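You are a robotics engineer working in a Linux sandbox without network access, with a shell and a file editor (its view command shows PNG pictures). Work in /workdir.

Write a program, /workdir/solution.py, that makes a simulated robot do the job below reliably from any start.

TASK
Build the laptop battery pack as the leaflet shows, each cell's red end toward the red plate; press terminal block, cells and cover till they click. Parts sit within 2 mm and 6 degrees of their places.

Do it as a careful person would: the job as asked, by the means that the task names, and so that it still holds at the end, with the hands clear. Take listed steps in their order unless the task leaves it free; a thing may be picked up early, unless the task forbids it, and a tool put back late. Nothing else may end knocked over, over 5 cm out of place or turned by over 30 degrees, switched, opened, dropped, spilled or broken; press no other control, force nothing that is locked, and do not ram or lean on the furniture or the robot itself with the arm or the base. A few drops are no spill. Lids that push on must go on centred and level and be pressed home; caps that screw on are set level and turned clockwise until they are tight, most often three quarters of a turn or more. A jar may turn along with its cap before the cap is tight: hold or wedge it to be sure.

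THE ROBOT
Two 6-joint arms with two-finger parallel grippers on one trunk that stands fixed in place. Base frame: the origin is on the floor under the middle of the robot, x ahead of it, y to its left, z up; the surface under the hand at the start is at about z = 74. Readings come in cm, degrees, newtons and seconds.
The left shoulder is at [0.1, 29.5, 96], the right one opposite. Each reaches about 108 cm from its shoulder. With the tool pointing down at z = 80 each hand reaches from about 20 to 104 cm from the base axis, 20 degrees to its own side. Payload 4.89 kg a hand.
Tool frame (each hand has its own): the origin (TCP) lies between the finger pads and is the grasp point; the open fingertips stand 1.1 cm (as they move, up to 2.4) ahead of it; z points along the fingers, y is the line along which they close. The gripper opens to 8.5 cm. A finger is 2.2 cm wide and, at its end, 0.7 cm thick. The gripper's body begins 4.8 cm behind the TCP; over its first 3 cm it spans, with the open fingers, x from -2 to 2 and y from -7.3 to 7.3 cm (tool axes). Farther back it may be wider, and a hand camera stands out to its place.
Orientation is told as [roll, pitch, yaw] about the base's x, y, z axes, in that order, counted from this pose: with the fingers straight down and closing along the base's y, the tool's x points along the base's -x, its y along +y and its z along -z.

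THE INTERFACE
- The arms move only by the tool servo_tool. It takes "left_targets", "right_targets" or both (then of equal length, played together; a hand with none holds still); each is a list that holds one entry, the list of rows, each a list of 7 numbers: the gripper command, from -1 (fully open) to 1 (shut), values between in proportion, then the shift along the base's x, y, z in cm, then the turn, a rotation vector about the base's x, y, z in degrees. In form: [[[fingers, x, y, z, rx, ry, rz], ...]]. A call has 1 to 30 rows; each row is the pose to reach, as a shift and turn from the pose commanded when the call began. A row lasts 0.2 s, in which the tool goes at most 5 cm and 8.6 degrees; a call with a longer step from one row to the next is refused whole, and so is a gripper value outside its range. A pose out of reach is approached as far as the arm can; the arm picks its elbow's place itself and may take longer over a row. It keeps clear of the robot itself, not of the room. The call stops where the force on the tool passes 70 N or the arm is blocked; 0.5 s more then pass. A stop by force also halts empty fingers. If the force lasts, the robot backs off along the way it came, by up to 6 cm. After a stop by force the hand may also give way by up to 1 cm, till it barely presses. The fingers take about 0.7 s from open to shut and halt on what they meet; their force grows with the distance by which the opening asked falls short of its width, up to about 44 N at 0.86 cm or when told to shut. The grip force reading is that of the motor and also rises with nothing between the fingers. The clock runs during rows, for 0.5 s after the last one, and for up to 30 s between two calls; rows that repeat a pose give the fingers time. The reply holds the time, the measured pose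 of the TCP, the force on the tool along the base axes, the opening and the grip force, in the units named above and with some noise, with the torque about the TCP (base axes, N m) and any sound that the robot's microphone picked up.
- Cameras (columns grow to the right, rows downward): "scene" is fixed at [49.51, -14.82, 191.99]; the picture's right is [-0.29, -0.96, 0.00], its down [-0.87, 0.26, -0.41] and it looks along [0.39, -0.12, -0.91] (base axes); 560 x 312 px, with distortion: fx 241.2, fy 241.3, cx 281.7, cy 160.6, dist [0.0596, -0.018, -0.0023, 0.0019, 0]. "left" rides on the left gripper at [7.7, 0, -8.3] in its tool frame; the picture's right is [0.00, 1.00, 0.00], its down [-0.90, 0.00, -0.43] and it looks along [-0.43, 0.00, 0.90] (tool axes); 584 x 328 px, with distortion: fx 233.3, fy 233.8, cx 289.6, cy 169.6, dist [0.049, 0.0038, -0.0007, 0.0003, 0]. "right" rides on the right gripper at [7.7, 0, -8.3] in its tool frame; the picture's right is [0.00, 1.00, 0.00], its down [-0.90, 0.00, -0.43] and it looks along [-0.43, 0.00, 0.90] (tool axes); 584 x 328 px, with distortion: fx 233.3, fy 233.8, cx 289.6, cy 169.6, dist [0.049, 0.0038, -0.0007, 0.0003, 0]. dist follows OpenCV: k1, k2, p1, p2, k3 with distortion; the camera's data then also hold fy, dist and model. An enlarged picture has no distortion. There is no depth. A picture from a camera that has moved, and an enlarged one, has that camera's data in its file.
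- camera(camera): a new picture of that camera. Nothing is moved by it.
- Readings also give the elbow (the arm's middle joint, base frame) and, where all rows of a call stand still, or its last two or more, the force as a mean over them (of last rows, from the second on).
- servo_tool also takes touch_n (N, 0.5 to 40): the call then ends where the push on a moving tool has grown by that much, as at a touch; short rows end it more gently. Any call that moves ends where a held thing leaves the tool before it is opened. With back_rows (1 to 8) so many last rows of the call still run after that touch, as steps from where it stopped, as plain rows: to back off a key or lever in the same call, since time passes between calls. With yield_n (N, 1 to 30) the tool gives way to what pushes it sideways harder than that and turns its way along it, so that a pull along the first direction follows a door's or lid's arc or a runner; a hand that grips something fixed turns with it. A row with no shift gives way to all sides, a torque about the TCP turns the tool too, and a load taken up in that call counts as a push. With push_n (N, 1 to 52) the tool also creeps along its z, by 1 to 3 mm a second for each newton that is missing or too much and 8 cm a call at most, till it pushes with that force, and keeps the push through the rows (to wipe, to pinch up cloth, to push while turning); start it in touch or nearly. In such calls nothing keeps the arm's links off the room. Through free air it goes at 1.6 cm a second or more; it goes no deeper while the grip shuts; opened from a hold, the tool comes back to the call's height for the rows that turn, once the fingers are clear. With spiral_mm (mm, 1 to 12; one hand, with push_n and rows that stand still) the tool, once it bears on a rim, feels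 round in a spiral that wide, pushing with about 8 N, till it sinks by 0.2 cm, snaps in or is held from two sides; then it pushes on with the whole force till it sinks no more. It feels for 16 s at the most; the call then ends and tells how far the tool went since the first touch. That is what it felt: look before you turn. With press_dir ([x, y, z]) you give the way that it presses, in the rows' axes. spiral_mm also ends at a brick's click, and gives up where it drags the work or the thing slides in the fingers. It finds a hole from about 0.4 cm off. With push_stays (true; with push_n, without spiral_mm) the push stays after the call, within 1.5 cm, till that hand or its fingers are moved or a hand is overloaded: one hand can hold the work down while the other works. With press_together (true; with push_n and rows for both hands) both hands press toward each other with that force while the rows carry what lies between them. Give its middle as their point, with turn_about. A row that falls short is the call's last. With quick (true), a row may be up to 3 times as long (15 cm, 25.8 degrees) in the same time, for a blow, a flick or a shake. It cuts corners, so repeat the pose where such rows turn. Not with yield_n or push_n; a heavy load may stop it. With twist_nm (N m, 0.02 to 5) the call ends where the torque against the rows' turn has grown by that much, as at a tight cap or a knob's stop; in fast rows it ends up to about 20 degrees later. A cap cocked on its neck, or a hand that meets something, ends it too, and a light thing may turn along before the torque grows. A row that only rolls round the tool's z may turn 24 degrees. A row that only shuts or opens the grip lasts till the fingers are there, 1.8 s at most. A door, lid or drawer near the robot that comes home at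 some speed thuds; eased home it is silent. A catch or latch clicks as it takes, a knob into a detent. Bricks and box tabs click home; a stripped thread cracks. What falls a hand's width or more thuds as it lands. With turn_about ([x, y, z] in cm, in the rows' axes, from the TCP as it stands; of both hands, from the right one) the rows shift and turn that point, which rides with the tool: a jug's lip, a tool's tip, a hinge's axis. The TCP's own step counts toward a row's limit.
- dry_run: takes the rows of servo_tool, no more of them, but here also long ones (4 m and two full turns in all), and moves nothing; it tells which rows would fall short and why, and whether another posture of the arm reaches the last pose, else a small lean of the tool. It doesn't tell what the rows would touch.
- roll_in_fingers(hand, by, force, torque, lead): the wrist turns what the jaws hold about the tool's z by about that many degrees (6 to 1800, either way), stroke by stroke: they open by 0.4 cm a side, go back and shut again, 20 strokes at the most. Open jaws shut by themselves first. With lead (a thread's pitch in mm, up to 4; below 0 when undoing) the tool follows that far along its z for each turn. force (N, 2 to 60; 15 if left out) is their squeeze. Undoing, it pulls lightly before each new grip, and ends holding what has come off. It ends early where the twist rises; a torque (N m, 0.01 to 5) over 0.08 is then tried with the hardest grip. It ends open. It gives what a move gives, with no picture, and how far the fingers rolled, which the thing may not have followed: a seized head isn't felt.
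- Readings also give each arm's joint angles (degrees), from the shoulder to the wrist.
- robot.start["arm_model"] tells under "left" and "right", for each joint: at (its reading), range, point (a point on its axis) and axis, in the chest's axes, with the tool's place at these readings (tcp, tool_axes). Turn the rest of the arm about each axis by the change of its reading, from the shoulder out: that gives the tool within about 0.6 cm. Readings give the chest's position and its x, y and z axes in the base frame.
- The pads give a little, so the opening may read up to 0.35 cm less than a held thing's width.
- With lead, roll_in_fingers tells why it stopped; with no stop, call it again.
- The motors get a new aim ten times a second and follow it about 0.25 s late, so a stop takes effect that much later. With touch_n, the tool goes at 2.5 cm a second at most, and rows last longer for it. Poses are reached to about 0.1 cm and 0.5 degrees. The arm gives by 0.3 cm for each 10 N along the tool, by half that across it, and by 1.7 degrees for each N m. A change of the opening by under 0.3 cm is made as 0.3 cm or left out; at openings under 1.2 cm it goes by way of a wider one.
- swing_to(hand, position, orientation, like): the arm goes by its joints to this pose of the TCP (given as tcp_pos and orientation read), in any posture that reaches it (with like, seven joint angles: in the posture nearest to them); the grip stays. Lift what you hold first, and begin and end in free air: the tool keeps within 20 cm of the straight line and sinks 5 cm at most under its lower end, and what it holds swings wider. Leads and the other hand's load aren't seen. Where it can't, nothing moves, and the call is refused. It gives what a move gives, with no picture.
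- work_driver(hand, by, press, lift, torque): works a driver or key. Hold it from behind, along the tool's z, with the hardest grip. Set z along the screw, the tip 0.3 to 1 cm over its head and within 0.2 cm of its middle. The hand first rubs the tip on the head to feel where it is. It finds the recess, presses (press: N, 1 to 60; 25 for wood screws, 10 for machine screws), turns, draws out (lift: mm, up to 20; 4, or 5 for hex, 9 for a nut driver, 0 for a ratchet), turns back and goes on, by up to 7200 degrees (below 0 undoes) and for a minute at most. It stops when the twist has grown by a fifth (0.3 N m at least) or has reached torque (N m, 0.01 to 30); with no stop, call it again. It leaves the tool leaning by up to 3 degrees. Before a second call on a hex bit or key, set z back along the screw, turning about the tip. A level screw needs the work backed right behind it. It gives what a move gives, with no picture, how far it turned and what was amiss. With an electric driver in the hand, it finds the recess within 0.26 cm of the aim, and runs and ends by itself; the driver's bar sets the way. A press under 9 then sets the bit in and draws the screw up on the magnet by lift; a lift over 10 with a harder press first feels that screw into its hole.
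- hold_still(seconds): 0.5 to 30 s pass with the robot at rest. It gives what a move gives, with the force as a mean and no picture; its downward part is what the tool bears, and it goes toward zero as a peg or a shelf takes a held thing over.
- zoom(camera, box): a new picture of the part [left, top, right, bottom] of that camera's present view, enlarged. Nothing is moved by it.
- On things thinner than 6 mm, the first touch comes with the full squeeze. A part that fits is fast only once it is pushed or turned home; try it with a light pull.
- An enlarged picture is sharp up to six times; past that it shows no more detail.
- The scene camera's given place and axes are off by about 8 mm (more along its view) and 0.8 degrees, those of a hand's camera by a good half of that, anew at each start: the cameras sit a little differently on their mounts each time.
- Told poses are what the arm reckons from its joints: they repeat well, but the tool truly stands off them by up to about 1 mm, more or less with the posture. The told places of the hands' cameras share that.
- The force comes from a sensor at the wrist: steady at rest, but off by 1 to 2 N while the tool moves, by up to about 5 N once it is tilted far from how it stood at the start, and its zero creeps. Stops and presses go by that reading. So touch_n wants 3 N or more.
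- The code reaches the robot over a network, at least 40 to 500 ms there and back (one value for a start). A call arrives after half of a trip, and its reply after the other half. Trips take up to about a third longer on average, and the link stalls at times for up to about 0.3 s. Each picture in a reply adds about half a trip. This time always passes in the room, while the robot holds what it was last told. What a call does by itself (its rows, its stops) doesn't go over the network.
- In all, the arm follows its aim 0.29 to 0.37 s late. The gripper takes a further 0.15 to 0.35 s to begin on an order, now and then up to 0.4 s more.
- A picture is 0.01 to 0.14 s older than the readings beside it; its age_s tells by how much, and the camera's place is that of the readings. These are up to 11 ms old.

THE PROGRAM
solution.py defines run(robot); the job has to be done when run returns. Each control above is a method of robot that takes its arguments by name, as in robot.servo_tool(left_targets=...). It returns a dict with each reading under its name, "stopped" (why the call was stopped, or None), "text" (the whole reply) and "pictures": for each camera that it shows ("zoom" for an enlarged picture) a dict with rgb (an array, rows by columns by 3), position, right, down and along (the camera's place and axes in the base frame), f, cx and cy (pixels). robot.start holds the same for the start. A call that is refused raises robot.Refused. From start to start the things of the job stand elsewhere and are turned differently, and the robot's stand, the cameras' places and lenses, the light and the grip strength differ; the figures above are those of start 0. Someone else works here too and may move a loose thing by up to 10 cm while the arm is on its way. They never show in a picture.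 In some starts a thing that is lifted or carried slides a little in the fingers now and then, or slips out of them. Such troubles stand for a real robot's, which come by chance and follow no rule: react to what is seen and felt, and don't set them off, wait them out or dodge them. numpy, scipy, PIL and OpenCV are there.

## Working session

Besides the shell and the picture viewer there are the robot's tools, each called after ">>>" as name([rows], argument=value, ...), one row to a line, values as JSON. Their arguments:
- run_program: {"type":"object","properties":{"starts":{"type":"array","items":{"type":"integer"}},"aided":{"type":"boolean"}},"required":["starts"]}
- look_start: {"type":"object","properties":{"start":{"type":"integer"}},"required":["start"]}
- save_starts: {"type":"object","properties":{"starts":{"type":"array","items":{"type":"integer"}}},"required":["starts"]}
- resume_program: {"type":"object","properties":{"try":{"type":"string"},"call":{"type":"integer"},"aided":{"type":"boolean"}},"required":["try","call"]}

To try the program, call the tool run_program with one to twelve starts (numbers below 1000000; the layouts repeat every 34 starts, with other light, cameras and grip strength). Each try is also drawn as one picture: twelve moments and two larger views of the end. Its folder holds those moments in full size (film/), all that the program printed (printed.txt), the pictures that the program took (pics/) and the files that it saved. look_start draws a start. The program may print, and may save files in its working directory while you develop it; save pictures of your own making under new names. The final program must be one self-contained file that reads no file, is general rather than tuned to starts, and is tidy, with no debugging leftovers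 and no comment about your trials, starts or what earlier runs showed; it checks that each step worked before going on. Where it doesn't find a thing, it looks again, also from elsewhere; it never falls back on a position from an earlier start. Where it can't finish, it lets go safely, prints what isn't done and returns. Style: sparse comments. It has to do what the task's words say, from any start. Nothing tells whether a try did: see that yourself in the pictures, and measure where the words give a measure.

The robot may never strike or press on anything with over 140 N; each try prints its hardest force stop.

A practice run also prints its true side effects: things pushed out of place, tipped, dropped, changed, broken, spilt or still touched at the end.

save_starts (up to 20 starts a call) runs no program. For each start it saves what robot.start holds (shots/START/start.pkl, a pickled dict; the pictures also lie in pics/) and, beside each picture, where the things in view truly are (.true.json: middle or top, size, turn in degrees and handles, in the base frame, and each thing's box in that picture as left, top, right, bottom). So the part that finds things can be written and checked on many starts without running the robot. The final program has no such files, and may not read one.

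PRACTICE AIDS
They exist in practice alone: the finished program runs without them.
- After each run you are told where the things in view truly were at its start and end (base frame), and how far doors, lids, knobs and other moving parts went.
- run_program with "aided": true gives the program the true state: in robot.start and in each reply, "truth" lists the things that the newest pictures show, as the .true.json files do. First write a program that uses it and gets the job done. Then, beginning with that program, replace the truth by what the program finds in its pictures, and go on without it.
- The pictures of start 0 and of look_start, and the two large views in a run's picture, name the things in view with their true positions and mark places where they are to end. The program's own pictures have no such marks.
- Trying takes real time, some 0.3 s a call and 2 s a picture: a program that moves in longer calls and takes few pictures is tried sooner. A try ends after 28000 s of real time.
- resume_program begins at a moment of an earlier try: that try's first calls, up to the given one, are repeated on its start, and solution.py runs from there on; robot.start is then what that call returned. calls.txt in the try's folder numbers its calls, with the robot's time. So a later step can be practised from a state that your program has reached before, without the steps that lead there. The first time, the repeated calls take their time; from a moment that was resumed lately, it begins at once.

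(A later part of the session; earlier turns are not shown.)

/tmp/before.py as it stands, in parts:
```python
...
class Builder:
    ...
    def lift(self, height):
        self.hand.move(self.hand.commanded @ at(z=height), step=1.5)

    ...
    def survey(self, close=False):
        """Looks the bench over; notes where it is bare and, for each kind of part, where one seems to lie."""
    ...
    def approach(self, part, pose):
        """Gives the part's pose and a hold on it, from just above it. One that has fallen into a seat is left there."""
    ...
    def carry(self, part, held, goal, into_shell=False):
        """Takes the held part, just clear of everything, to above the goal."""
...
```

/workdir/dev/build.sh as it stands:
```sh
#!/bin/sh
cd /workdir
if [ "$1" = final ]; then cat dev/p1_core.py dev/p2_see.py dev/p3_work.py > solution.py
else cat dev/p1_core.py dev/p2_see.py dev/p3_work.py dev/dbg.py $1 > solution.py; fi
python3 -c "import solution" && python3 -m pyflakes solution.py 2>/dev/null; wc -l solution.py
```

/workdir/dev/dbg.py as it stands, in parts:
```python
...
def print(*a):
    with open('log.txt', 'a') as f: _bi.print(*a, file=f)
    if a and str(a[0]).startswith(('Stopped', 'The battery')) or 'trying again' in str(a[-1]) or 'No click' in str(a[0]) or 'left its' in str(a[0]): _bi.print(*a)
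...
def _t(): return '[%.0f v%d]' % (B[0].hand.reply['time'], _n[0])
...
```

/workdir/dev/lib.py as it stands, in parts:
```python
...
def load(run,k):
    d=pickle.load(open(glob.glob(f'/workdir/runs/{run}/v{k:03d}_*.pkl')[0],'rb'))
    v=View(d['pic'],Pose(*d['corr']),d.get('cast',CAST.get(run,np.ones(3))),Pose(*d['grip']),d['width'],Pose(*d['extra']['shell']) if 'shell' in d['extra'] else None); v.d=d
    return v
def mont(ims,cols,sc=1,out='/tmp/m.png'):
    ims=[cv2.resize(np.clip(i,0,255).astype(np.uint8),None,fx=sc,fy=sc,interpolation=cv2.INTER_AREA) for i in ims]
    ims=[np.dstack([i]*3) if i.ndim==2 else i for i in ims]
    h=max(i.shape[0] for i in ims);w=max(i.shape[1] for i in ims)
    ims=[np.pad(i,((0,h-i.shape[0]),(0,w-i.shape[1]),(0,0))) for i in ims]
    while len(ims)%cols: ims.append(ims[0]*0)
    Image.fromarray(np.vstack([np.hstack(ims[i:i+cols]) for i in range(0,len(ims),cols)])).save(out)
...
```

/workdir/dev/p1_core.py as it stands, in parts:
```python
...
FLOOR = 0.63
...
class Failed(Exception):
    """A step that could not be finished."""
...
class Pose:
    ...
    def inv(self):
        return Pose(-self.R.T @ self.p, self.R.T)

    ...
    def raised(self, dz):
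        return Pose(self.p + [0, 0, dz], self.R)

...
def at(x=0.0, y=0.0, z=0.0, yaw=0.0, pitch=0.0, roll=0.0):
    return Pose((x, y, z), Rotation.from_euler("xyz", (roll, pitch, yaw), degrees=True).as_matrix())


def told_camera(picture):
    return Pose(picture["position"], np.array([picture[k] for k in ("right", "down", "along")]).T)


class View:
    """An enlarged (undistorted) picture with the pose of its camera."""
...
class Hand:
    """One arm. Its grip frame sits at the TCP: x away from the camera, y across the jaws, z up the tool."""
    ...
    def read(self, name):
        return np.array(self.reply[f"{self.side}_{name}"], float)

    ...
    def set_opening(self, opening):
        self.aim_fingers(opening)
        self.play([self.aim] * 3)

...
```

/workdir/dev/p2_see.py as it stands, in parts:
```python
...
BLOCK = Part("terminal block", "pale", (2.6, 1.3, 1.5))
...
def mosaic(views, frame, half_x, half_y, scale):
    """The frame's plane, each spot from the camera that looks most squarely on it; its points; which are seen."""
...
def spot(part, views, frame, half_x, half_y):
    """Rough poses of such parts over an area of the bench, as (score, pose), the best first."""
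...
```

View /tmp/m.png

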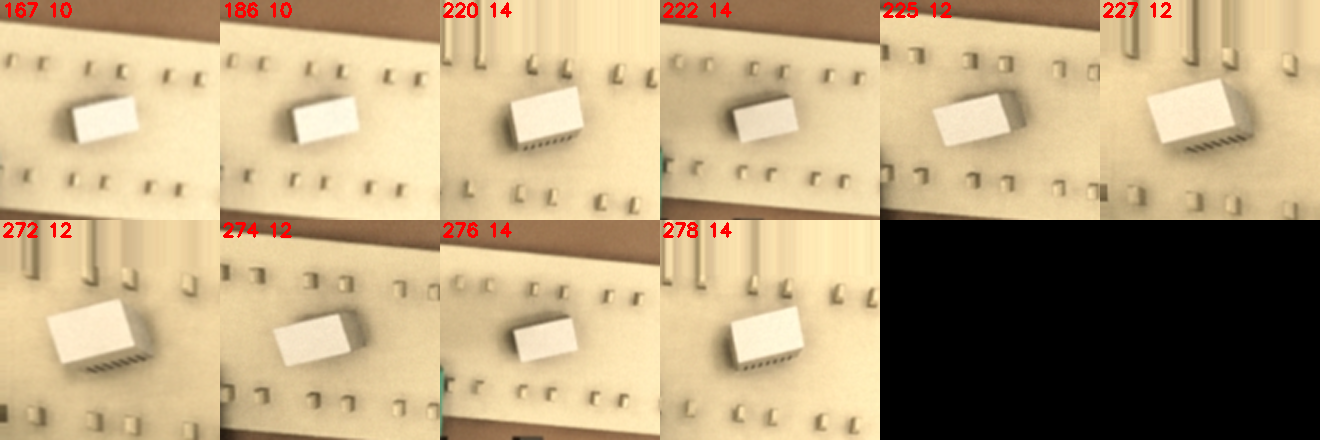

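```bash
cd /workdir && cat dev/dbg.py | head -120; ls dev; ls runs | tr '\n' ' ' | cut -c1-3000; df -h /workdir | tail -1
```

```text
# ---- debugging hooks (dev builds only)
import pickle as _pk, sys as _sys, time as _time
np.set_printoptions(precision=2, suppress=True, linewidth=160)
Pose.__repr__ = lambda s: "(%.2f %.2f %.2f | %.1f %.1f %.1f)" % (*s.p, *Rotation.from_matrix(s.R).as_euler('xyz',degrees=True))
import builtins as _bi, warnings as _w
_w.filterwarnings("ignore", message="Gimbal")
def print(*a):
    with open('log.txt', 'a') as f: _bi.print(*a, file=f)
    if a and str(a[0]).startswith(('Stopped', 'The battery')) or 'trying again' in str(a[-1]) or 'No click' in str(a[0]) or 'left its' in str(a[0]): _bi.print(*a)
_n = [0]; EXTRA = {}; B = []; TR = [[]]
_NM = {RED: ('red plus plate', 90), BLUE: ('blue minus plate', 90), LINK: ('yellow link plate', 90), BOARD: ('protection board', 0), BLOCK: ('white terminal block', 90), CELL: ('lithium cell', 0), COVER: ('battery pack cover', 0)}
def _truth(part, pose):
    c = [t for t in TR[0] if t['name'] == _NM[part][0]]
    if not c: return ''
    t = min(c, key=lambda t: np.linalg.norm(t['centre'] - pose.p))
    return 'true-est %s yaw %.1f tilt %s' % (pose.R.T @ (t['centre'] - pose.p), (wrap(t['yaw'] + _NM[part][1] - pose.yaw) + 90) % 180 - 90 if part not in CLICKING else wrap(t['yaw'] + _NM[part][1] - pose.yaw), t.get('tilt'))
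def _t(): return '[%.0f v%d]' % (B[0].hand.reply['time'], _n[0])
_zoom = Hand.zoom
def _z(self, box, *a):
    v = _zoom(self, box, *a)
    f = _sys._getframe(1); names = []
    while f and len(names) < 5:
        names.append(f.f_code.co_name); f = f.f_back
    _n[0] += 1
    v.n = _n[0]
    pic = self.reply["pictures"]["zoom"]
    tag = [n for n in names if n not in ("look", "<listcomp>")][0]
    TR[0] = self.reply.get("truth") or []
    if B and B[0].shell is not None: EXTRA['shell'] = (B[0].shell.p, B[0].shell.R); EXTRA['done'] = len(B[0].done)
    _pk.dump(dict(pic=pic, corr=(self.correction.p, self.correction.R), grip=(v.grip.p, v.grip.R), width=self.opening, cast=self.cast,
                  truth=self.reply.get("truth"), names=names, t=self.reply["time"], extra=dict(EXTRA)), open("v%03d_%s.pkl" % (_n[0], tag), "wb"))
    return v
Hand.zoom = _z
_note = Hand.note
def _nt(self, reply):
    _note(self, reply)
    s = reply.get("stopped")
    keys = tuple(f"{side}_{k}" for side in ("left", "right") for k in ("tcp_pos", "orientation", "wrist_force", "ft_torque", "width", "grasp_force", "joint", "elbow")) + ("left joints", "right joints", "left_mean", "right_mean")
    extra = [l for l in reply["text"].split("\n") if l and not l.startswith(keys + ("chest", "time", "truth")) and not (s and s[:30] in l) and "picture" not in l[:60] and "so far" not in l and "times; it has" not in l]
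    if (s and "as much as was asked" not in s) or extra: print("      !", "[%.0f]" % self.reply["time"], (s or "")[:130], [e[:260] for e in extra])
Hand.note = _nt
def _wrap(cls, name, after, before=None):
    old = getattr(cls, name) if cls else globals()[name]
    def new(*a, **k):
        try:
            if before: before(*a, **k)
        except Exception as e: print('dbg error', name, repr(e))
        r = old(*a, **k)
        try:
            if after: after(r, *a, **k)
        except Exception as e: print('dbg error', name, repr(e))
        return r
    setattr(cls, name, new) if cls else globals().__setitem__(name, new)
EXTRA_T = [None]
_wrap(None, 'track', lambda r, *a, **k: EXTRA_T.__setitem__(0, r))
_wrap(None, 'painted', lambda r, view, part, pose: print('      painted', part.name, '%.2f' % r))
_wrap(Builder, '__init__', lambda r, s, robot: B.append(s))
_wrap(None, 'calibrate', lambda r, h: print('shell', r, 'corr', h.correction, 'cast', h.cast, [(np.round(r.inv() @ t['centre'], 2), t['yaw']) for t in TR[0] if 'shell' in t['name']]))
_wrap(Builder, 'fit', None, lambda s, part, seat: print(_t(), '=====', len(s.done), part.name))
_wrap(Builder, 'survey', lambda r, s, *a: print(_t(), 'survey', ' '.join('%s:%s' % (p.name[:4], ','.join('%.2f' % l[0] for l in s.leads[p][:len(s.wanted(p)) + 1])) for p in PARTS)))
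def _rb(part, views, rough, *a): EXTRA['part'] = part.name; EXTRA['rough'] = (rough.p, rough.R)
_wrap(None, 'recognise', lambda r, part, views, rough, *a: print(_t(), ' rec%d' % len(views), B[0].shell.inv() @ r[0], '%.2f' % r[1], _truth(part, r[0])), _rb)
def _tb(s, part, pose, hold): print(_t(), ' hold', hold.grip, 'open %.2f' % hold.opening, hold.use, 'yaw %.0f' % (pose @ hold.grip).yaw)
def _ta(r, s, part, pose, hold): print(_t(), ' taken', '%.2f' % s.hand.opening); EXTRA['held'] = (r.p, r.R); EXTRA['part'] = part.name
_wrap(Builder, 'take', _ta, _tb)
_wrap(None, 'in_hand', lambda r, part, held, view: print(_t(), ' inhand', held.inv() @ r, _truth(part, view.grip @ r)))
_wrap(None, 'follow_marks', lambda r, view, shell: r.near(shell, .1, .3) or print('      marks %d' % len(read_marks(view, shell)), shell.inv() @ r, [np.round(r.inv() @ t['centre'], 2) for t in TR[0] if 'shell' in t['name']]))
_wrap(Builder, 'lower', lambda r, s, part, grip, *a: print(_t(), ' lower', r, grip.inv() @ s.hand.pose, s.hand.read('wrist_force')))
_wrap(Hand, 'press', lambda r, s, force: print('      press %.0f z %.2f' % (force, s.pose.p[2] - (B[0].shell.p[2] if B[0].shell else 74.63)), s.read('wrist_force'), s.read('ft_torque')))
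_wrap(Builder, 'press', lambda r, s, *a: print(_t(), ' pressed %.2f' % r))
_wrap(Builder, 'sits', lambda r, s, part, seat: print(_t(), ' sits', r, (s.shell @ seat).inv() @ EXTRA_T[0][0], '%.2f' % EXTRA_T[0][1], _truth(part, s.shell @ seat)))
_wrap(Builder, 'set_aside', lambda r, s, part, *a: print(_t(), ' aside', s.shell.inv() @ s.leads[part][0][1]))
_wrap(Builder, 'route', lambda r, s, part, start, end: print('      route', *[np.round((s.shell.inv() @ p)[:2]) for p in (start.p, *r, end.p)]))
_wrap(Hand, 'grasp', lambda r, s, *a: s.side == 'left' and print(_t(), ' left grasp', r, s.opening, s.read('wrist_force'), s.pose, s.commanded, s.read('joint angles')))
_wrap(Builder, 'stand_on_edge', lambda r, s, part, *a: print(_t(), ' stood', r[0], s.hand.opening))
_wrap(Builder, 'feel_in', lambda r, s, grip, along, clear, depth: (r is grip or r is None or abs((r.p - grip.p) @ along) > .01) and print(_t(), ' feel_in shift', clear, r and '%.2f' % ((r.p - grip.p) @ along)))
_wrap(Hand, 'touch', lambda r, s, pose, *a: r and s.pose.p[2] - pose.p[2] > 0.9 and print(_t(), ' ! early touch %.2f' % (s.pose.p[2] - pose.p[2]), s.read('wrist_force'), s.read('ft_torque')))
_pl = Hand.play
def _play(self, aims, **o):
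    r = _pl(self, aims, **o)
    if not o and not r and not self.holding and np.linalg.norm(self.read('wrist_force')) > 5 and self.pose.tilt < 20: print('      ! force', self.side, self.read('wrist_force'), self.read('ft_torque'), self.pose)
    return r
Hand.play = _play
_bd = Builder.build
def _build(self):
    try: _bd(self)
    except Failed: raise
    except Exception:
        import traceback; print('Stopped CRASH', traceback.format_exc()[-900:]); raise
Builder.build = _build
def _gb(s, *poses, step=4.0):
    m = max(s.arm_intrudes(s.hand.posed(a)) for a in s.hand.steps(map(s.hand.numbers, poses), step))
    if m > 1.0: print(_t(), ' ! path intrudes %.1f' % m, s.shell.inv() @ poses[-1])
_wrap(Builder, 'go_clear', None, _gb)
_pl3 = Hand.play
def _play3(self, aims, **o):
    z = self.pose.p[2]; r = _pl3(self, aims, **o)
    if o.get('push_n') == 6.0: print(_t(), ' ! jiggle sank %.2f' % (z - self.pose.p[2]))
    return r
Hand.play = _play3
audit.py
ba0.py
ba1.py
base.py
build.sh
col.py
dbg.py
exp1.py
exp2.py
exp3.py
final_v1.py
final_v2.py
lib.py
mk_resume.py
o2.py
ortho.py
p1_core.py
p1_old.py
p2_old.py
p2_see.py
p2_see.v1.py
p3_old.py
p3_work.py
rep.sh
show.py
smoke.py
t_cal.py
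t_cal2.py
t_hand.py
t_plan.py
t_rec.py
t_spot.py
t_x.py
x_block.py
x_cover.py
x_drop.py
x_lid.py
x_near.py
x_probe.py
x_rand.py
x_resume.py
x_sill.py
x_slide.py
002_start0 003_start5 004_start5 005_start0 005_start1 005_start12 005_start13 005_start16 005_start17 005_start19 005_start2 005_start3 005_start4 005_start5 005_start7 006_start5 007_start5 008_start0 008_start12 008_start16 008_start3 009_start0 009_start1 009_start12 009_start13 009_start16 009_start2 009_start3 009_start5 010_start12 010_start5 011_start0 011_start1 011_start13 011_start16 011_start2 011_start3 011_start4 011_start6 011_start7 011_start8 012_start0 012_start13 012_start8 013_start0 013_start5 014_start13 014_start8 015_start1 015_start16 015_start19 015_start2 015_start3 015_start4 015_start7 016_start4 017_start4 018_start10 018_start16 018_start19 018_start4 018_start6 018_start8 019_start6 020_start0 020_start11 020_start12 020_start14 020_start15 020_start17 020_start5 020_start9 021_start1 021_start12 021_start13 021_start14 021_start15 021_start18 021_start2 021_start9 022_start0 022_start10 022_start18 023_start1 023_start10 023_start12 023_start13 023_start14 023_start15 023_start18 023_start9 024_start1 024_start13 024_start14 024_start5 025_start1 025_start13 025_start14 025_start2 025_start3 025_start4 025_start7 025_start8 026_start14 027_start14 028_start13 029_start3 030_start34 030_start39 030_start40 030_start44 030_start45 030_start50 030_start51 030_start53 031_start69 031_start70 031_start71 031_start72 031_start75 031_start76 031_start77 031_start80 031_start81 031_start82 031_start83 031_start86 033_start75 034_start70 035_start76 036_start75 037_start102 037_start104 037_start107 037_start108 037_start109 037_start112 037_start113 037_start118 037_start119 037_start121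 038_start20 038_start21 038_start22 038_start23 038_start24 038_start25 038_start26 038_start27 038_start28 038_start29 039_start30 039_start31 039_start32 039_start33 041_start31 042_start31 043_start133 043_start31 043_start46 043_start63 043_start65 043_start99 044_start148 044_start165 044_start167 044_start170 044_start207 044_start245 044_start287 044_start324 044_start362 044_start398 044_start434 044_start475 
/dev/vda        252G   11G   71G  14% /
```

```bash
cd /workdir && cat > /tmp/s245.py <<'E'
import sys,json
exec(open('/workdir/dev/lib.py').read())
def pic(f):
    d=json.load(open(f)); d['rgb']=np.array(Image.open(f[:-5]+'.png').convert('RGB')); return d
mount=None
def view(n,cast=np.ones(3)):
    d=pic(f'/workdir/runs/044_start245/pics/{n:03d}_zoom.json')
    cam=told_camera(d)
    m=Pose((-7.7,0,8.3),np.array([[0,1,0],[.9,0,.43],[.43,0,-.9]]).T*np.array([1,1,1]))
    grip=cam@m.inv()
    return View(d,at(),cast,grip,1.4)
shell=at(77.15,-22,74.63,-90)
for ns in ([167,169,171,173],[186,188,190,192],[214,216,218,220,222,225,227,229,231,233,235,237]):
    V=[view(n) for n in ns]
    area=(shell@at(6,-1.5,-FLOOR),38,21.5)
    F=spot(BLOCK,V,*area)
    print(ns)
    for s,p in F: print('  %.2f'%s,p)
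rgb,pts,seen=mosaic([view(n) for n in [167,169,171,173]],area[0].raised(1.4),38,21.5,14)
mont([rgb[::-1]],1)
E
python3 /tmp/s245.py
```

```text
[167, 169, 171, 173]
  0.83 (96.08 -6.14 74.75 | 0.0 0.0 40.0)
  0.78 (86.65 -9.00 74.75 | 0.0 0.0 50.0)
  0.75 (77.65 -9.14 74.75 | 0.0 0.0 0.0)
  0.72 (78.08 -37.43 74.75 | 0.0 0.0 0.0)
  0.68 (96.22 -10.57 74.75 | 0.0 0.0 -50.0)
  0.60 (96.36 -12.71 74.75 | 0.0 0.0 60.0)
  0.57 (96.51 -15.57 74.75 | 0.0 0.0 60.0)
  0.54 (96.65 -18.14 74.75 | 0.0 0.0 60.0)
  0.52 (88.79 -27.86 74.75 | 0.0 0.0 30.0)
  0.50 (96.65 -25.71 74.75 | 0.0 0.0 50.0)
  0.50 (88.22 -16.43 74.75 | 0.0 0.0 -40.0)
  0.49 (96.65 -27.71 74.75 | 0.0 0.0 50.0)
  0.48 (74.94 -11.00 74.75 | 0.0 0.0 60.0)
  0.48 (96.51 -23.43 74.75 | 0.0 0.0 50.0)
[186, 188, 190, 192]
  0.74 (78.08 -37.43 74.75 | 0.0 0.0 0.0)
  0.69 (86.65 -9.00 74.75 | 0.0 0.0 50.0)
  0.69 (96.08 -6.14 74.75 | 0.0 0.0 40.0)
  0.66 (77.65 -9.14 74.75 | 0.0 0.0 0.0)
  0.58 (96.22 -10.14 74.75 | 0.0 0.0 -50.0)
  0.53 (96.65 -24.71 74.75 | 0.0 0.0 -50.0)
  0.52 (88.79 -27.86 74.75 | 0.0 0.0 30.0)
  0.52 (96.36 -12.71 74.75 | 0.0 0.0 60.0)
  0.51 (96.65 -27.57 74.75 | 0.0 0.0 50.0)
  0.49 (80.94 -35.43 74.75 | 0.0 0.0 60.0)
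  0.48 (75.08 -35.43 74.75 | 0.0 0.0 -60.0)
  0.48 (96.65 -29.57 74.75 | 0.0 0.0 50.0)
  0.48 (96.51 -15.86 74.75 | 0.0 0.0 60.0)
  0.47 (86.79 -27.43 74.75 | 0.0 0.0 -40.0)
[214, 216, 218, 220, 222, 225, 227, 229, 231, 233, 235, 237]
  0.69 (86.51 -8.57 74.75 | 0.0 0.0 60.0)
  0.64 (96.08 -5.86 74.75 | 0.0 0.0 40.0)
  0.61 (88.65 -27.71 74.75 | 0.0 0.0 30.0)
  0.57 (77.79 -8.43 74.75 | 0.0 0.0 0.0)
  0.53 (77.08 -36.14 74.75 | 0.0 0.0 -30.0)
  0.52 (96.08 -7.57 74.75 | 0.0 0.0 -40.0)
  0.52 (96.36 -11.14 74.75 | 0.0 0.0 50.0)
  0.51 (96.65 -18.86 74.75 | 0.0 0.0 -60.0)
  0.50 (74.79 -11.14 74.75 | 0.0 0.0 30.0)
  0.50 (74.65 -35.00 74.75 | 0.0 0.0 -70.0)
  0.50 (96.36 -13.14 74.75 | 0.0 0.0 60.0)
  0.50 (96.51 -16.29 74.75 | 0.0 0.0 -60.0)
  0.49 (80.79 -11.00 74.75 | 0.0 0.0 -60.0)
  0.48 (88.08 -16.00 74.75 | 0.0 0.0 30.0)
```

View /tmp/m.png

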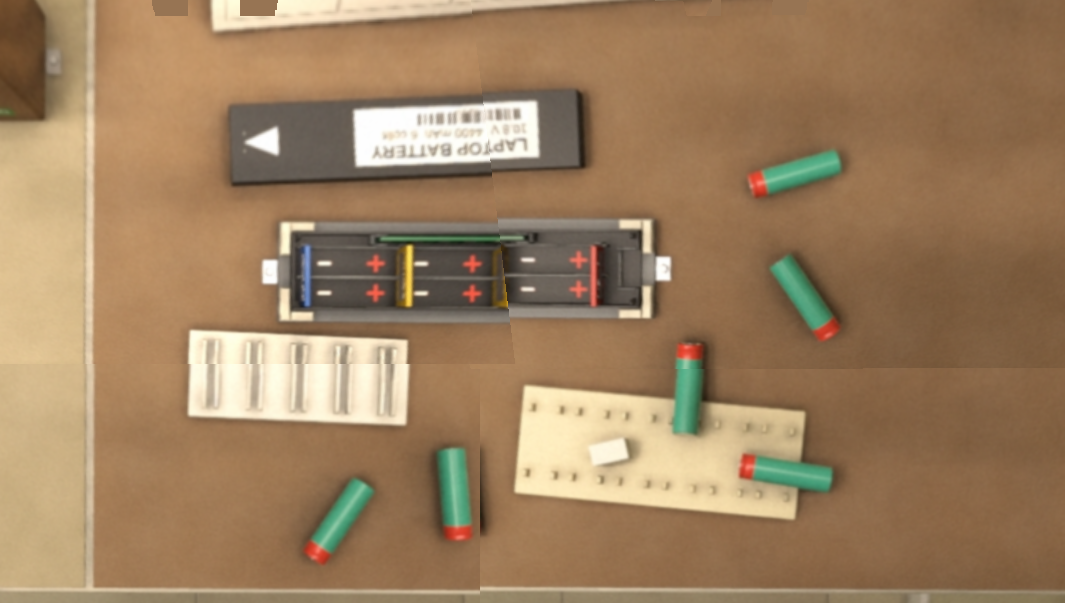

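```bash
cd /workdir && python3 dev/audit.py 044 "{167:(42.15,-22),165:(52.15,-22),148:(52.15,-22),170:(82.15,-22),207:(82.15,-27),287:(72.15,-22),324:(62.15,-32),362:(72.15,-27),398:(77.15,-27),434:(67.15,-26.9),475:(77.15,-32.1)}"; cat dev/x_rand.py dev/x_block.py dev/t_spot.py dev/rep.sh
```

```text
_st = dict(rng=None, left=None, n={})
_grasp = Hand.grasp
def _g(self, *a):
    r = _grasp(self, *a)
    if _st['rng'] is None: _st['rng'] = np.random.default_rng(int(abs(B[0].shell.p.sum()) * 1e4))
    k = len(B[0].done)
    _st['left'] = None
    if r and self.side == 'right' and not B[0].helper.holding and _st['n'].get(k, 0) < 1 and _st['rng'].random() < (0.75 if k < 6 or k == 12 else 0.4):
        _st['left'] = _st['rng'].uniform(6, 48)
    return r
Hand.grasp = _g
_p2 = Hand.play
def _pd(self, aims, **o):
    if self.side == 'right' and self.holding and _st['left'] is not None:
        if _st['left'] < len(aims) and not o:
            k = max(int(_st['left']), 0); _st['left'] = None
            step = len(B[0].done); _st['n'][step] = _st['n'].get(step, 0) + 1
            aims = (aims + [aims[-1]] * 5)[:k + 5][:30]
            start = self.commanded
            f = float(np.clip(1 - 2 * (max(self.opening, 0.7) + 0.7) / 8.5, -1, 1))
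            rows = [[float(v) for v in (self.fingers if i < k - 2 else f, *(a[:3] - start.p), *start.turn_to(self.posed(a)))] for i, a in enumerate(aims)]
            self.note(self.robot.servo_tool(right_targets=[rows]))
            self.follow_reading(); self.fingers, self.empty_below = f, None
            print(_t(), ' ! FORCED DROP at', B[0].shell.inv() @ self.posed(aims[min(k + 1, len(aims) - 1)]))
            raise Dropped
        _st['left'] -= len(aims) + 2.5
    return _p2(self, aims, **o)
Hand.play = _pd


_plan = [['end'], ['side', 'on'], ['end']]
_now = []
_holds = holds
_inaside = [False]
def holds(part, pose):
    for e, h in _holds(part, pose):
        if not _now or _inaside[0]: yield e, h
        elif h.use == 'roll' and (_now[0] == 'end' and abs(h.face.R[0, 2]) > .9 or _now[0] == 'side' and abs(h.face.R[1, 2]) > .9 or _now[0] == 'on' and h.face.R[2, 2] < -.9): yield 0, h
_sa = Builder.set_aside
def _sa2(self, part, held, hold):
    _inaside[0] = True
    try: _sa(self, part, held, hold)
    finally: _inaside[0] = False
    if _now and hold.use == 'roll':
        print(_t(), ' ! FORCED', _now.pop(0))
        if not _now: self.leads[part] = []
Builder.set_aside = _sa2
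_ins = Builder.insert
def _ins2(self, part, seat, held, hold):
    if _plan:
        self.set_aside(part, held, hold); _now.extend(_plan.pop(0)); raise Missed('cycle')
    _ins(self, part, seat, held, hold)
Builder.insert = _ins2
def _b(self):
    self.helper.move(PARKED)
    self.hand.move(at(*self.hand.aim[:2], 112))
    self.shell = calibrate(self.hand)
    _now.extend(_plan.pop(0))
    self.fit(*STEPS[5])
_bd = _b
exec(open('/workdir/dev/lib.py').read())
import time
for R in ('008_start12','008_start0','008_start3','008_start16'):
    vs=[load(R,k) for k in range(10,14)];sh=Pose(*vs[0].d['extra']['shell']);T=sum((v.d['truth'] for v in vs),[])
    t=time.time()
    for name,(part,_) in NAMES.items():
        if part in (CELL,COVER): continue
        tr=truths(T,name);out=[]
        for sc,p in spot(part,vs,sh@at(4,-2,-FLOOR),40,23)[:5]:
            e=min(tr,key=lambda q:np.linalg.norm(q.p-p.p));d=np.linalg.norm((e.p-p.p)[:2])
            out.append('%.2f(%.1f,%d)'%(sc,d,wrap(e.yaw-p.yaw)) if d<1.5 else '%.2fX[%d,%d]'%(sc,*(sh.inv()@p.p)[:2]))
        print(R[4:],name[:8],*out)
    print(time.time()-t)
    t=time.time()
    for k in range(14,41,3):
        a,b=load(R,k),load(R,k+1);part=NAMES[a.d['extra']['name']][0];P=Pose(*a.d['extra']['obj'])
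        rough=at(*(P.p[:2]+np.random.randn(2)*.3),sh.p[2]-FLOOR+part.half[2],P.yaw+np.random.randn()*4)
        Q,s=recognise(part,[a],rough,sh.p[2]-FLOOR);Q2,s2=recognise(part,[a,b],Q,sh.p[2]-FLOOR)
        print('   ',part.name[:8],P.inv()@Q,round(s,2),P.inv()@Q2,round(s2,2)) if R in('008_start12','008_start3') or np.linalg.norm(P.p-Q2.p)>.3 or s2<.6 else 0
    print(time.time()-t)
#!/bin/sh
# short report of a run's logs
for d in /workdir/runs/$1_start*; do echo "== ${d##*/} $(grep -c ===== $d/log.txt) steps, $(grep -c "heard: snap" $d/log.txt) snaps; sits: $(grep 'sits' $d/log.txt | sed 's/.*) \([0-9.]*\) .*/\1/' | tr '\n' ' ')"
awk '/=====/{step=$4" "$5} /trying again|No click|left its|feel_in|Stopped|dbg error|sits False|lower False|aside|stand |marks|  ! /{ if ($0 !~ /heard: snap/) print "  " step ":" $0 }' $d/log.txt | sed 's/; the commanded pose is now the measured one//; s/  */ /g; s/stopped in //' | cut -c1-${2:-150}; done
```

View /tmp/m.png

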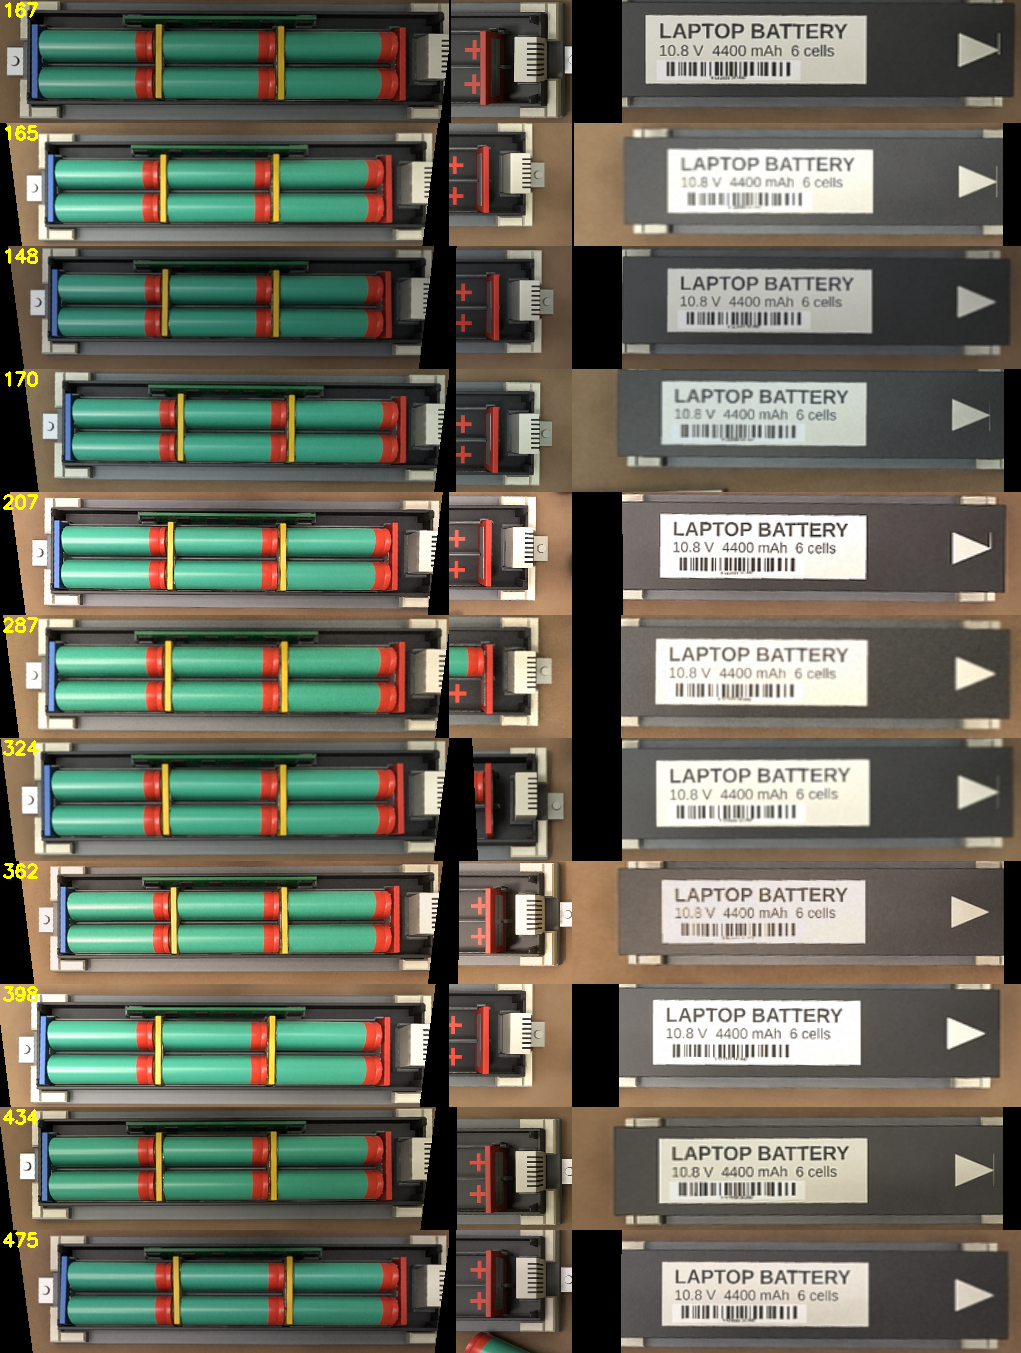

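```bash
cd /workdir && cat > dev/x_blk2.py <<'E'


_plan = ['cell cradle', 'slotted parts stand', 'cell cradle', 'slotted parts stand', 'battery pack cover']
_known = {}
_rng = []
_z2 = Hand.zoom
def _zz(self, *a):
    v = _z2(self, *a)
    for t in self.reply.get('truth') or []: _known[t['name']] = t
    return v
Hand.zoom = _zz
_ins = Builder.insert
def _ins2(self, part, seat, held, hold):
    if part is not BLOCK: return _ins(self, part, seat, held, hold)
    if not _plan: raise Failed('cycles done')
    if not _rng: _rng.append(np.random.default_rng(int(abs(self.shell.p.sum()) * 1e4)))
    rng = _rng[0]; name = _plan.pop(0); t = _known[name]
    ext = {'cell cradle': (7.5, 2.5), 'slotted parts stand': (6, 2), 'battery pack cover': (10, 1.5)}[name]
    p = at(*t['centre'], t['yaw']) @ (*(rng.uniform(-1, 1, 2) * ext), 0)
    now = self.hand.commanded @ held
    self.carry(part, held, at(p[0], p[1], self.bench_z + 1, now.yaw + rng.uniform(-40, 40)))
    self.hand.set_opening(hold.width + 1.0)
    self.lift(3)
    _known.pop('white terminal block', None)
    self.survey()
    t = _known.get('white terminal block')
    d = [np.linalg.norm((l[1].p - t['centre'])[:2]) for l in self.leads[BLOCK]]
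    k = int(np.argmin(d))
    print(_t(), ' ! DROP on', name, t['centre'], t['yaw'], t.get('tilt'), 'rank', k if d[k] < 1.2 else None, '%.2f' % self.leads[BLOCK][k][0])
    self.leads[BLOCK] = [(1.0, at(*(np.array(t['centre'][:2]) + rng.normal(0, .2, 2)), self.bench_z + .75, t['yaw'] + 90 + rng.normal(0, 6)))]
    raise _Cycle
class _Cycle(Exception): pass
Builder.insert = _ins2
_att = Builder.attempt
def _att2(self, *a):
    try: return _att(self, *a)
    except _Cycle: return False
Builder.attempt = _att2
_fit = Builder.fit
def _fit2(self, part, seat):
    if part is BLOCK: self.survey()
    _fit(self, part, seat)
Builder.fit = _fit2
_find = Builder.find
def _find2(self, part, seat):
    if part is BLOCK:
        for _ in range(2):
            t = _known['white terminal block']
            lead = self.leads[part].pop(0)[1] if self.leads[part] else at(*t['centre'][:2], self.bench_z + .75, t['yaw'] + 90)
            found = self.approach(part, lead)
            if found: return found
            print(_t(), ' ! NOT RECOGNISED'); self.leads[part] = []
        raise Failed('block not recognised')
    return _find(self, part, seat)
Builder.find = _find2
E
dev/build.sh dev/x_blk2.py
```

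```text
1749 solution.py
```

>>> run_program(starts=[245,170,148,287,362,434], aided=true)

```text
start 245: the program ran to its end; ended at 436 s after 234 calls; force stops 0; side effects: none; picture: runs/045_start245/film.png
truly, at the start (base frame, cm): blue minus plate middle [69.9, -11.1, 75.4], turned -92.0 degrees; yellow link plate middle [69.6, -17.5, 75.4], turned -92.0 degrees; yellow link plate middle [70.0, -7.9, 75.4], turned -92.0 degrees; red plus plate middle [69.8, -14.3, 75.4], turned -92.0 degrees; protection board middle [70.1, -4.8, 75.3], turned -2.0 degrees; white terminal block middle [56.2, -34.5, 74.7], turned 117.0 degrees; lithium cell middle [63.1, -45.7, 75.4], turned 81.0 degrees; lithium cell middle [69.0, -38.8, 75.3], turned -4.0 degrees; lithium cell middle [59.6, -14.0, 74.9], turned 146.0 degrees; lithium cell middle [61.6, -22.3, 74.9], turned -175.0 degrees; lithium cell middle [84.4, -46.4, 74.9], turned 106.0 degrees; lithium cell middle [75.5, -47.3, 74.9], turned -145.0 degrees; battery pack cover middle [87.2, -18.5, 74.6], turned 92.0 degrees; laptop drive middle [27.0, -60.0, 90.3], turned -83.0 degrees; slotted parts stand middle [69.9, -11.1, 74.5], turned -92.0 degrees; cell cradle middle [64.5, -36.6, 74.5], turned -95.0 degrees
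truly, at the end (base frame, cm): blue minus plate middle [77.1, -11.5, 75.5], turned -90.0 degrees; yellow link plate middle [77.1, -25.6, 75.5], turned -90.0 degrees; yellow link plate middle [77.1, -18.5, 75.5], turned -90.0 degrees; red plus plate middle [77.1, -32.6, 75.5], turned -90.0 degrees; protection board middle [79.7, -22.1, 75.5], turned -90.0 degrees; white terminal block middle [59.2, -31.5, 74.6], turned -56.0 degrees; lithium cell middle [63.1, -45.7, 75.4], turned 81.0 degrees; lithium cell middle [69.0, -38.8, 75.3], turned -4.0 degrees; lithium cell middle [59.6, -14.0, 74.9], turned 146.0 degrees; lithium cell middle [61.6, -22.3, 74.9], turned -175.0 degrees; lithium cell middle [84.4, -46.4, 74.9], turned 106.0 degrees; lithium cell middle [75.5, -47.3, 74.9], turned -145.0 degrees; battery pack cover middle [87.2, -18.5, 74.6], turned 92.0 degrees; cell cradle middle [64.5, -36.6, 74.5], turned -95.0 degrees; slotted parts stand middle [69.9, -11.1, 74.5], turned -92.0 degrees; battery pack shell middle [77.5, -23.1, 75.2], turned -90.0 degrees
Stopped: block not recognised. Not fitted: terminal block, cell, cell, cell, cell, cell, cell, cover

start 170: the program ran to its end; ended at 674 s after 332 calls; force stops 0; side effects: none; picture: runs/045_start170/film.png
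truly, at the start (base frame, cm): blue minus plate middle [73.9, -8.3, 75.4], turned -87.0 degrees; yellow link plate middle [74.2, -14.7, 75.4], turned -87.0 degrees; yellow link plate middle [73.8, -5.1, 75.4], turned -87.0 degrees; red plus plate middle [74.1, -11.5, 75.4], turned -87.0 degrees; protection board middle [73.7, -1.9, 75.3], turned 3.0 degrees; white terminal block middle [76.5, 3.9, 74.7], turned -22.0 degrees; lithium cell middle [62.2, -39.7, 74.9], turned 87.0 degrees; lithium cell middle [70.8, -22.1, 74.9], turned 50.0 degrees; lithium cell middle [71.0, -36.4, 75.4], turned 6.0 degrees; lithium cell middle [92.5, -44.0, 74.9], turned -167.0 degrees; lithium cell middle [73.6, -58.1, 74.9], turned -32.0 degrees; lithium cell middle [76.7, -42.4, 75.3], turned -173.0 degrees; battery pack cover middle [92.0, -15.5, 74.6], turned -91.0 degrees; slotted parts stand middle [73.9, -8.3, 74.5], turned -87.0 degrees; cell cradle middle [71.2, -38.0, 74.5], turned -84.0 degrees; battery pack shell middle [82.5, -23.0, 75.2], turned -90.0 degrees
truly, at the end (base frame, cm): blue minus plate middle [82.1, -11.4, 75.5], turned -90.0 degrees; yellow link plate middle [82.1, -25.4, 75.5], turned -90.0 degrees; yellow link plate middle [82.1, -18.4, 75.5], turned -90.0 degrees; red plus plate middle [82.1, -32.4, 75.5], turned -90.0 degrees; protection board middle [84.6, -22.0, 75.5], turned 90.0 degrees; white terminal block middle [90.9, -17.1, 76.0], turned 99.0 degrees; lithium cell middle [62.2, -39.7, 74.9], turned 87.0 degrees; lithium cell middle [70.8, -22.1, 74.9], turned 50.0 degrees; lithium cell middle [71.0, -36.4, 75.4], turned 6.0 degrees; lithium cell middle [92.5, -44.0, 74.9], turned -167.0 degrees; lithium cell middle [73.6, -58.1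, 74.9], turned -32.0 degrees; lithium cell middle [76.7, -42.7, 75.3], turned -173.0 degrees; battery pack cover middle [92.0, -15.5, 74.6], turned -91.0 degrees; battery pack shell middle [82.5, -22.9, 75.2], turned -90.0 degrees; slotted parts stand middle [73.9, -8.3, 74.5], turned -87.0 degrees; battery leaflet middle [111.2, -24.5, 87.3], turned -86.0 degrees
the terminal block slipped out of the fingers - trying again
Stopped: block not recognised. Not fitted: terminal block, cell, cell, cell, cell, cell, cell, cover

start 148: the program ran to its end; ended at 279 s after 161 calls; force stops 0; side effects: none; picture: runs/045_start148/film.png
truly, at the start (base frame, cm): blue minus plate middle [42.2, -7.0, 75.4], turned -96.0 degrees; yellow link plate middle [41.6, -13.3, 75.4], turned -96.0 degrees; yellow link plate middle [42.6, -3.8, 75.4], turned -96.0 degrees; red plus plate middle [41.9, -10.1, 75.4], turned -96.0 degrees; protection board middle [42.9, -0.6, 75.3], turned -6.0 degrees; white terminal block middle [53.8, -1.2, 74.7], turned 83.0 degrees; lithium cell middle [39.0, -19.6, 74.9], turned -27.0 degrees; lithium cell middle [63.0, -14.5, 74.9], turned 54.0 degrees; lithium cell middle [32.1, -33.2, 74.9], turned -77.0 degrees; lithium cell middle [52.9, -45.3, 74.9], turned -127.0 degrees; lithium cell middle [33.3, -10.9, 74.9], turned 56.0 degrees; lithium cell middle [50.6, -45.1, 74.9], turned 55.0 degrees; battery pack cover middle [64.3, -38.1, 74.6], turned -78.0 degrees; cell cradle middle [40.0, -36.0, 74.5], turned -90.0 degrees; slotted parts stand middle [42.2, -7.0, 74.5], turned -96.0 degrees; battery pack shell middle [52.5, -23.0, 75.2], turned -90.0 degrees
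truly, at the end (base frame, cm): blue minus plate middle [52.1, -11.4, 75.5], turned -89.0 degrees; yellow link plate middle [52.0, -25.4, 75.5], turned -90.0 degrees; yellow link plate middle [52.1, -18.5, 75.5], turned -90.0 degrees; red plus plate middle [52.2, -32.5, 75.5], turned -90.0 degrees; protection board middle [54.7, -21.9, 75.5], turned 90.0 degrees; white terminal block middle [41.1, -31.8, 75.4], turned -173.0 degrees; lithium cell middle [39.0, -19.6, 74.9], turned -27.0 degrees; lithium cell middle [63.0, -14.5, 74.9], turned 54.0 degrees; lithium cell middle [32.1, -33.2, 74.9], turned -77.0 degrees; lithium cell middle [52.9, -45.3, 74.9], turned -127.0 degrees; lithium cell middle [33.3, -10.9, 74.9], turned 56.0 degrees; lithium cell middle [50.6, -45.1, 74.9], turned 55.0 degrees; battery pack cover middle [64.3, -38.1, 74.6], turned -78.0 degrees; cell cradle middle [40.0, -36.0, 74.5], turned -90.0 degrees; battery pack shell middle [52.5, -23.0, 75.2], turned -90.0 degrees; slotted parts stand middle [42.2, -7.0, 74.5], turned -96.0 degrees
Stopped: block not recognised. Not fitted: terminal block, cell, cell, cell, cell, cell, cell, cover

start 287: the program ran to its end; ended at 673 s after 354 calls; force stops 0; side effects: none; picture: runs/045_start287/film.png
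truly, at the start (base frame, cm): blue minus plate middle [57.5, -9.0, 75.4], turned -104.0 degrees; yellow link plate middle [56.0, -15.2, 75.4], turned -104.0 degrees; yellow link plate middle [58.3, -5.9, 75.4], turned -104.0 degrees; red plus plate middle [56.8, -12.1, 75.4], turned -104.0 degrees; protection board middle [59.1, -2.8, 75.3], turned -14.0 degrees; white terminal block middle [57.1, -22.4, 74.7], turned -102.0 degrees; lithium cell middle [75.7, -48.1, 74.9], turned 166.0 degrees; lithium cell middle [60.5, -55.7, 74.9], turned -177.0 degrees; lithium cell middle [78.4, -41.5, 74.9], turned -26.0 degrees; lithium cell middle [52.3, -33.9, 74.9], turned -131.0 degrees; lithium cell middle [65.9, -35.2, 74.9], turned -84.0 degrees; lithium cell middle [60.0, -44.6, 75.4], turned 0.0 degrees; battery pack cover middle [81.8, -14.6, 74.6], turned -80.0 degrees; cell cradle middle [60.0, -36.0, 74.5], turned -90.0 degrees; slotted parts stand middle [57.5, -9.0, 74.5], turned -104.0 degrees; laptop drive middle [22.0, -60.0, 90.3], turned -83.0 degrees
truly, at the end (base frame, cm): blue minus plate middle [72.0, -11.5, 75.5], turned -90.0 degrees; yellow link plate middle [72.1, -25.6, 75.5], turned -90.0 degrees; yellow link plate middle [72.1, -18.5, 75.5], turned -90.0 degrees; red plus plate middle [72.1, -32.5, 75.5], turned -90.0 degrees; protection board middle [74.7, -22.0, 75.5], turned -90.0 degrees; white terminal block middle [80.0, -30.8, 74.7], turned 1.0 degrees; lithium cell middle [75.7, -48.1, 74.9], turned 166.0 degrees; lithium cell middle [78.4, -41.5, 74.9], turned -26.0 degrees; lithium cell middle [52.3, -33.9, 74.9], turned -131.0 degrees; lithium cell middle [65.9, -35.2, 74.9], turned -84.0 degrees; lithium cell middle [60.0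, -44.6, 75.4], turned 0.0 degrees; battery pack cover middle [81.8, -14.6, 74.6], turned -80.0 degrees; battery pack shell middle [72.5, -23.0, 75.2], turned -90.0 degrees; battery leaflet middle [102.3, -24.6, 87.3], turned -98.0 degrees; cell cradle middle [60.0, -36.0, 74.5], turned -90.0 degrees; slotted parts stand middle [57.6, -8.9, 74.5], turned -104.0 degrees
the terminal block was not gripped - trying again
the terminal block was not gripped - trying again
the terminal block was not gripped - trying again
Stopped: cycles done. Not fitted: terminal block, cell, cell, cell, cell, cell, cell, cover

start 362: the program ran to its end; ended at 560 s after 285 calls; force stops 0; side effects: none; picture: runs/045_start362/film.png
truly, at the start (base frame, cm): blue minus plate middle [63.7, -11.7, 75.4], turned -86.0 degrees; yellow link plate middle [64.1, -18.1, 75.4], turned -86.0 degrees; yellow link plate middle [63.4, -8.5, 75.4], turned -86.0 degrees; red plus plate middle [63.9, -14.9, 75.4], turned -86.0 degrees; protection board middle [63.2, -5.4, 75.3], turned 4.0 degrees; white terminal block middle [54.6, -14.9, 74.7], turned 106.0 degrees; lithium cell middle [72.9, -57.4, 74.9], turned -21.0 degrees; lithium cell middle [64.2, -24.4, 74.9], turned -43.0 degrees; lithium cell middle [51.0, -53.3, 74.9], turned 149.0 degrees; lithium cell middle [82.4, -42.4, 74.9], turned 89.0 degrees; lithium cell middle [52.2, -35.8, 74.9], turned -103.0 degrees; lithium cell middle [55.8, -26.9, 74.9], turned -4.0 degrees; battery pack cover middle [81.2, -18.1, 74.6], turned -95.0 degrees; slotted parts stand middle [63.7, -11.7, 74.5], turned -86.0 degrees; laptop drive middle [22.0, -65.0, 90.3], turned -83.0 degrees; wireless card middle [38.0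, -78.0, 90.1], turned -83.0 degrees
truly, at the end (base frame, cm): blue minus plate middle [72.0, -16.4, 75.5], turned -90.0 degrees; yellow link plate middle [72.1, -30.4, 75.5], turned -90.0 degrees; yellow link plate middle [72.1, -23.4, 75.5], turned -90.0 degrees; red plus plate middle [72.1, -37.4, 75.5], turned -90.0 degrees; protection board middle [74.6, -26.9, 75.5], turned 90.0 degrees; white terminal block middle [64.7, -13.1, 75.4], turned 85.0 degrees; lithium cell middle [72.9, -57.4, 74.9], turned -21.0 degrees; lithium cell middle [64.2, -24.4, 74.9], turned -43.0 degrees; lithium cell middle [51.0, -53.3, 74.9], turned 149.0 degrees; lithium cell middle [82.4, -42.4, 74.9], turned 89.0 degrees; lithium cell middle [52.2, -35.8, 74.9], turned -103.0 degrees; lithium cell middle [55.8, -26.9, 74.9], turned -4.0 degrees; battery pack cover middle [81.2, -18.1, 74.6], turned -95.0 degrees; slotted parts stand middle [63.7, -11.7, 74.5], turned -86.0 degrees; battery pack shell middle [72.5, -28.0, 75.2], turned -90.0 degrees; cell cradle middle [60.0, -41.0, 74.5], turned -90.0 degrees
Stopped: block not recognised. Not fitted: terminal block, cell, cell, cell, cell, cell, cell, cover

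start 434: the program ran to its end; ended at 418 s after 217 calls; force stops 0; side effects: none; picture: runs/045_start434/film.png
truly, at the start (base frame, cm): blue minus plate middle [53.7, -12.0, 75.4], turned -90.0 degrees; yellow link plate middle [53.6, -18.4, 75.4], turned -90.0 degrees; yellow link plate middle [53.7, -8.8, 75.4], turned -90.0 degrees; red plus plate middle [53.6, -15.2, 75.4], turned -90.0 degrees; protection board middle [53.7, -5.6, 75.3], turned 0.0 degrees; white terminal block middle [48.6, -26.2, 74.7], turned 23.0 degrees; lithium cell middle [49.5, -57.8, 74.9], turned -81.0 degrees; lithium cell middle [61.3, -14.6, 74.9], turned 76.0 degrees; lithium cell middle [78.6, -40.5, 74.9], turned -134.0 degrees; lithium cell middle [55.3, -25.2, 74.9], turned -171.0 degrees; lithium cell middle [46.6, -44.5, 74.9], turned 117.0 degrees; lithium cell middle [65.3, -54.3, 74.9], turned -166.0 degrees; battery pack cover middle [77.3, -16.8, 74.6], turned 97.0 degrees; slotted parts stand middle [53.7, -12.0, 74.5], turned -90.0 degrees; cell cradle middle [55.0, -41.0, 74.5], turned -90.0 degrees; laptop drive middle [17.0, -65.0, 90.3], turned -83.0 degrees
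truly, at the end (base frame, cm): blue minus plate middle [67.1, -16.4, 75.5], turned -90.0 degrees; yellow link plate middle [67.2, -30.4, 75.5], turned -90.0 degrees; yellow link plate middle [67.2, -23.5, 75.5], turned -90.0 degrees; red plus plate middle [67.1, -37.5, 75.5], turned -90.0 degrees; protection board middle [69.7, -26.9, 75.5], turned 90.0 degrees; white terminal block middle [49.3, -14.4, 74.6], turned -74.0 degrees; lithium cell middle [49.5, -57.8, 74.9], turned -81.0 degrees; lithium cell middle [61.3, -14.6, 74.9], turned 76.0 degrees; lithium cell middle [78.6, -40.5, 74.9], turned -134.0 degrees; lithium cell middle [55.3, -25.2, 74.9], turned -171.0 degrees; lithium cell middle [46.6, -44.5, 74.9], turned 117.0 degrees; lithium cell middle [65.3, -54.3, 74.9], turned -166.0 degrees; battery pack cover middle [77.3, -16.8, 74.6], turned 97.0 degrees; slotted parts stand middle [53.7, -12.0, 74.5], turned -90.0 degrees; battery pack shell middle [67.5, -27.9, 75.2], turned -90.0 degrees; cell cradle middle [55.0, -41.0, 74.5], turned -90.0 degrees
the terminal block slipped out of the fingers - trying again
Stopped: block not recognised. Not fitted: terminal block, cell, cell, cell, cell, cell, cell, cover
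```

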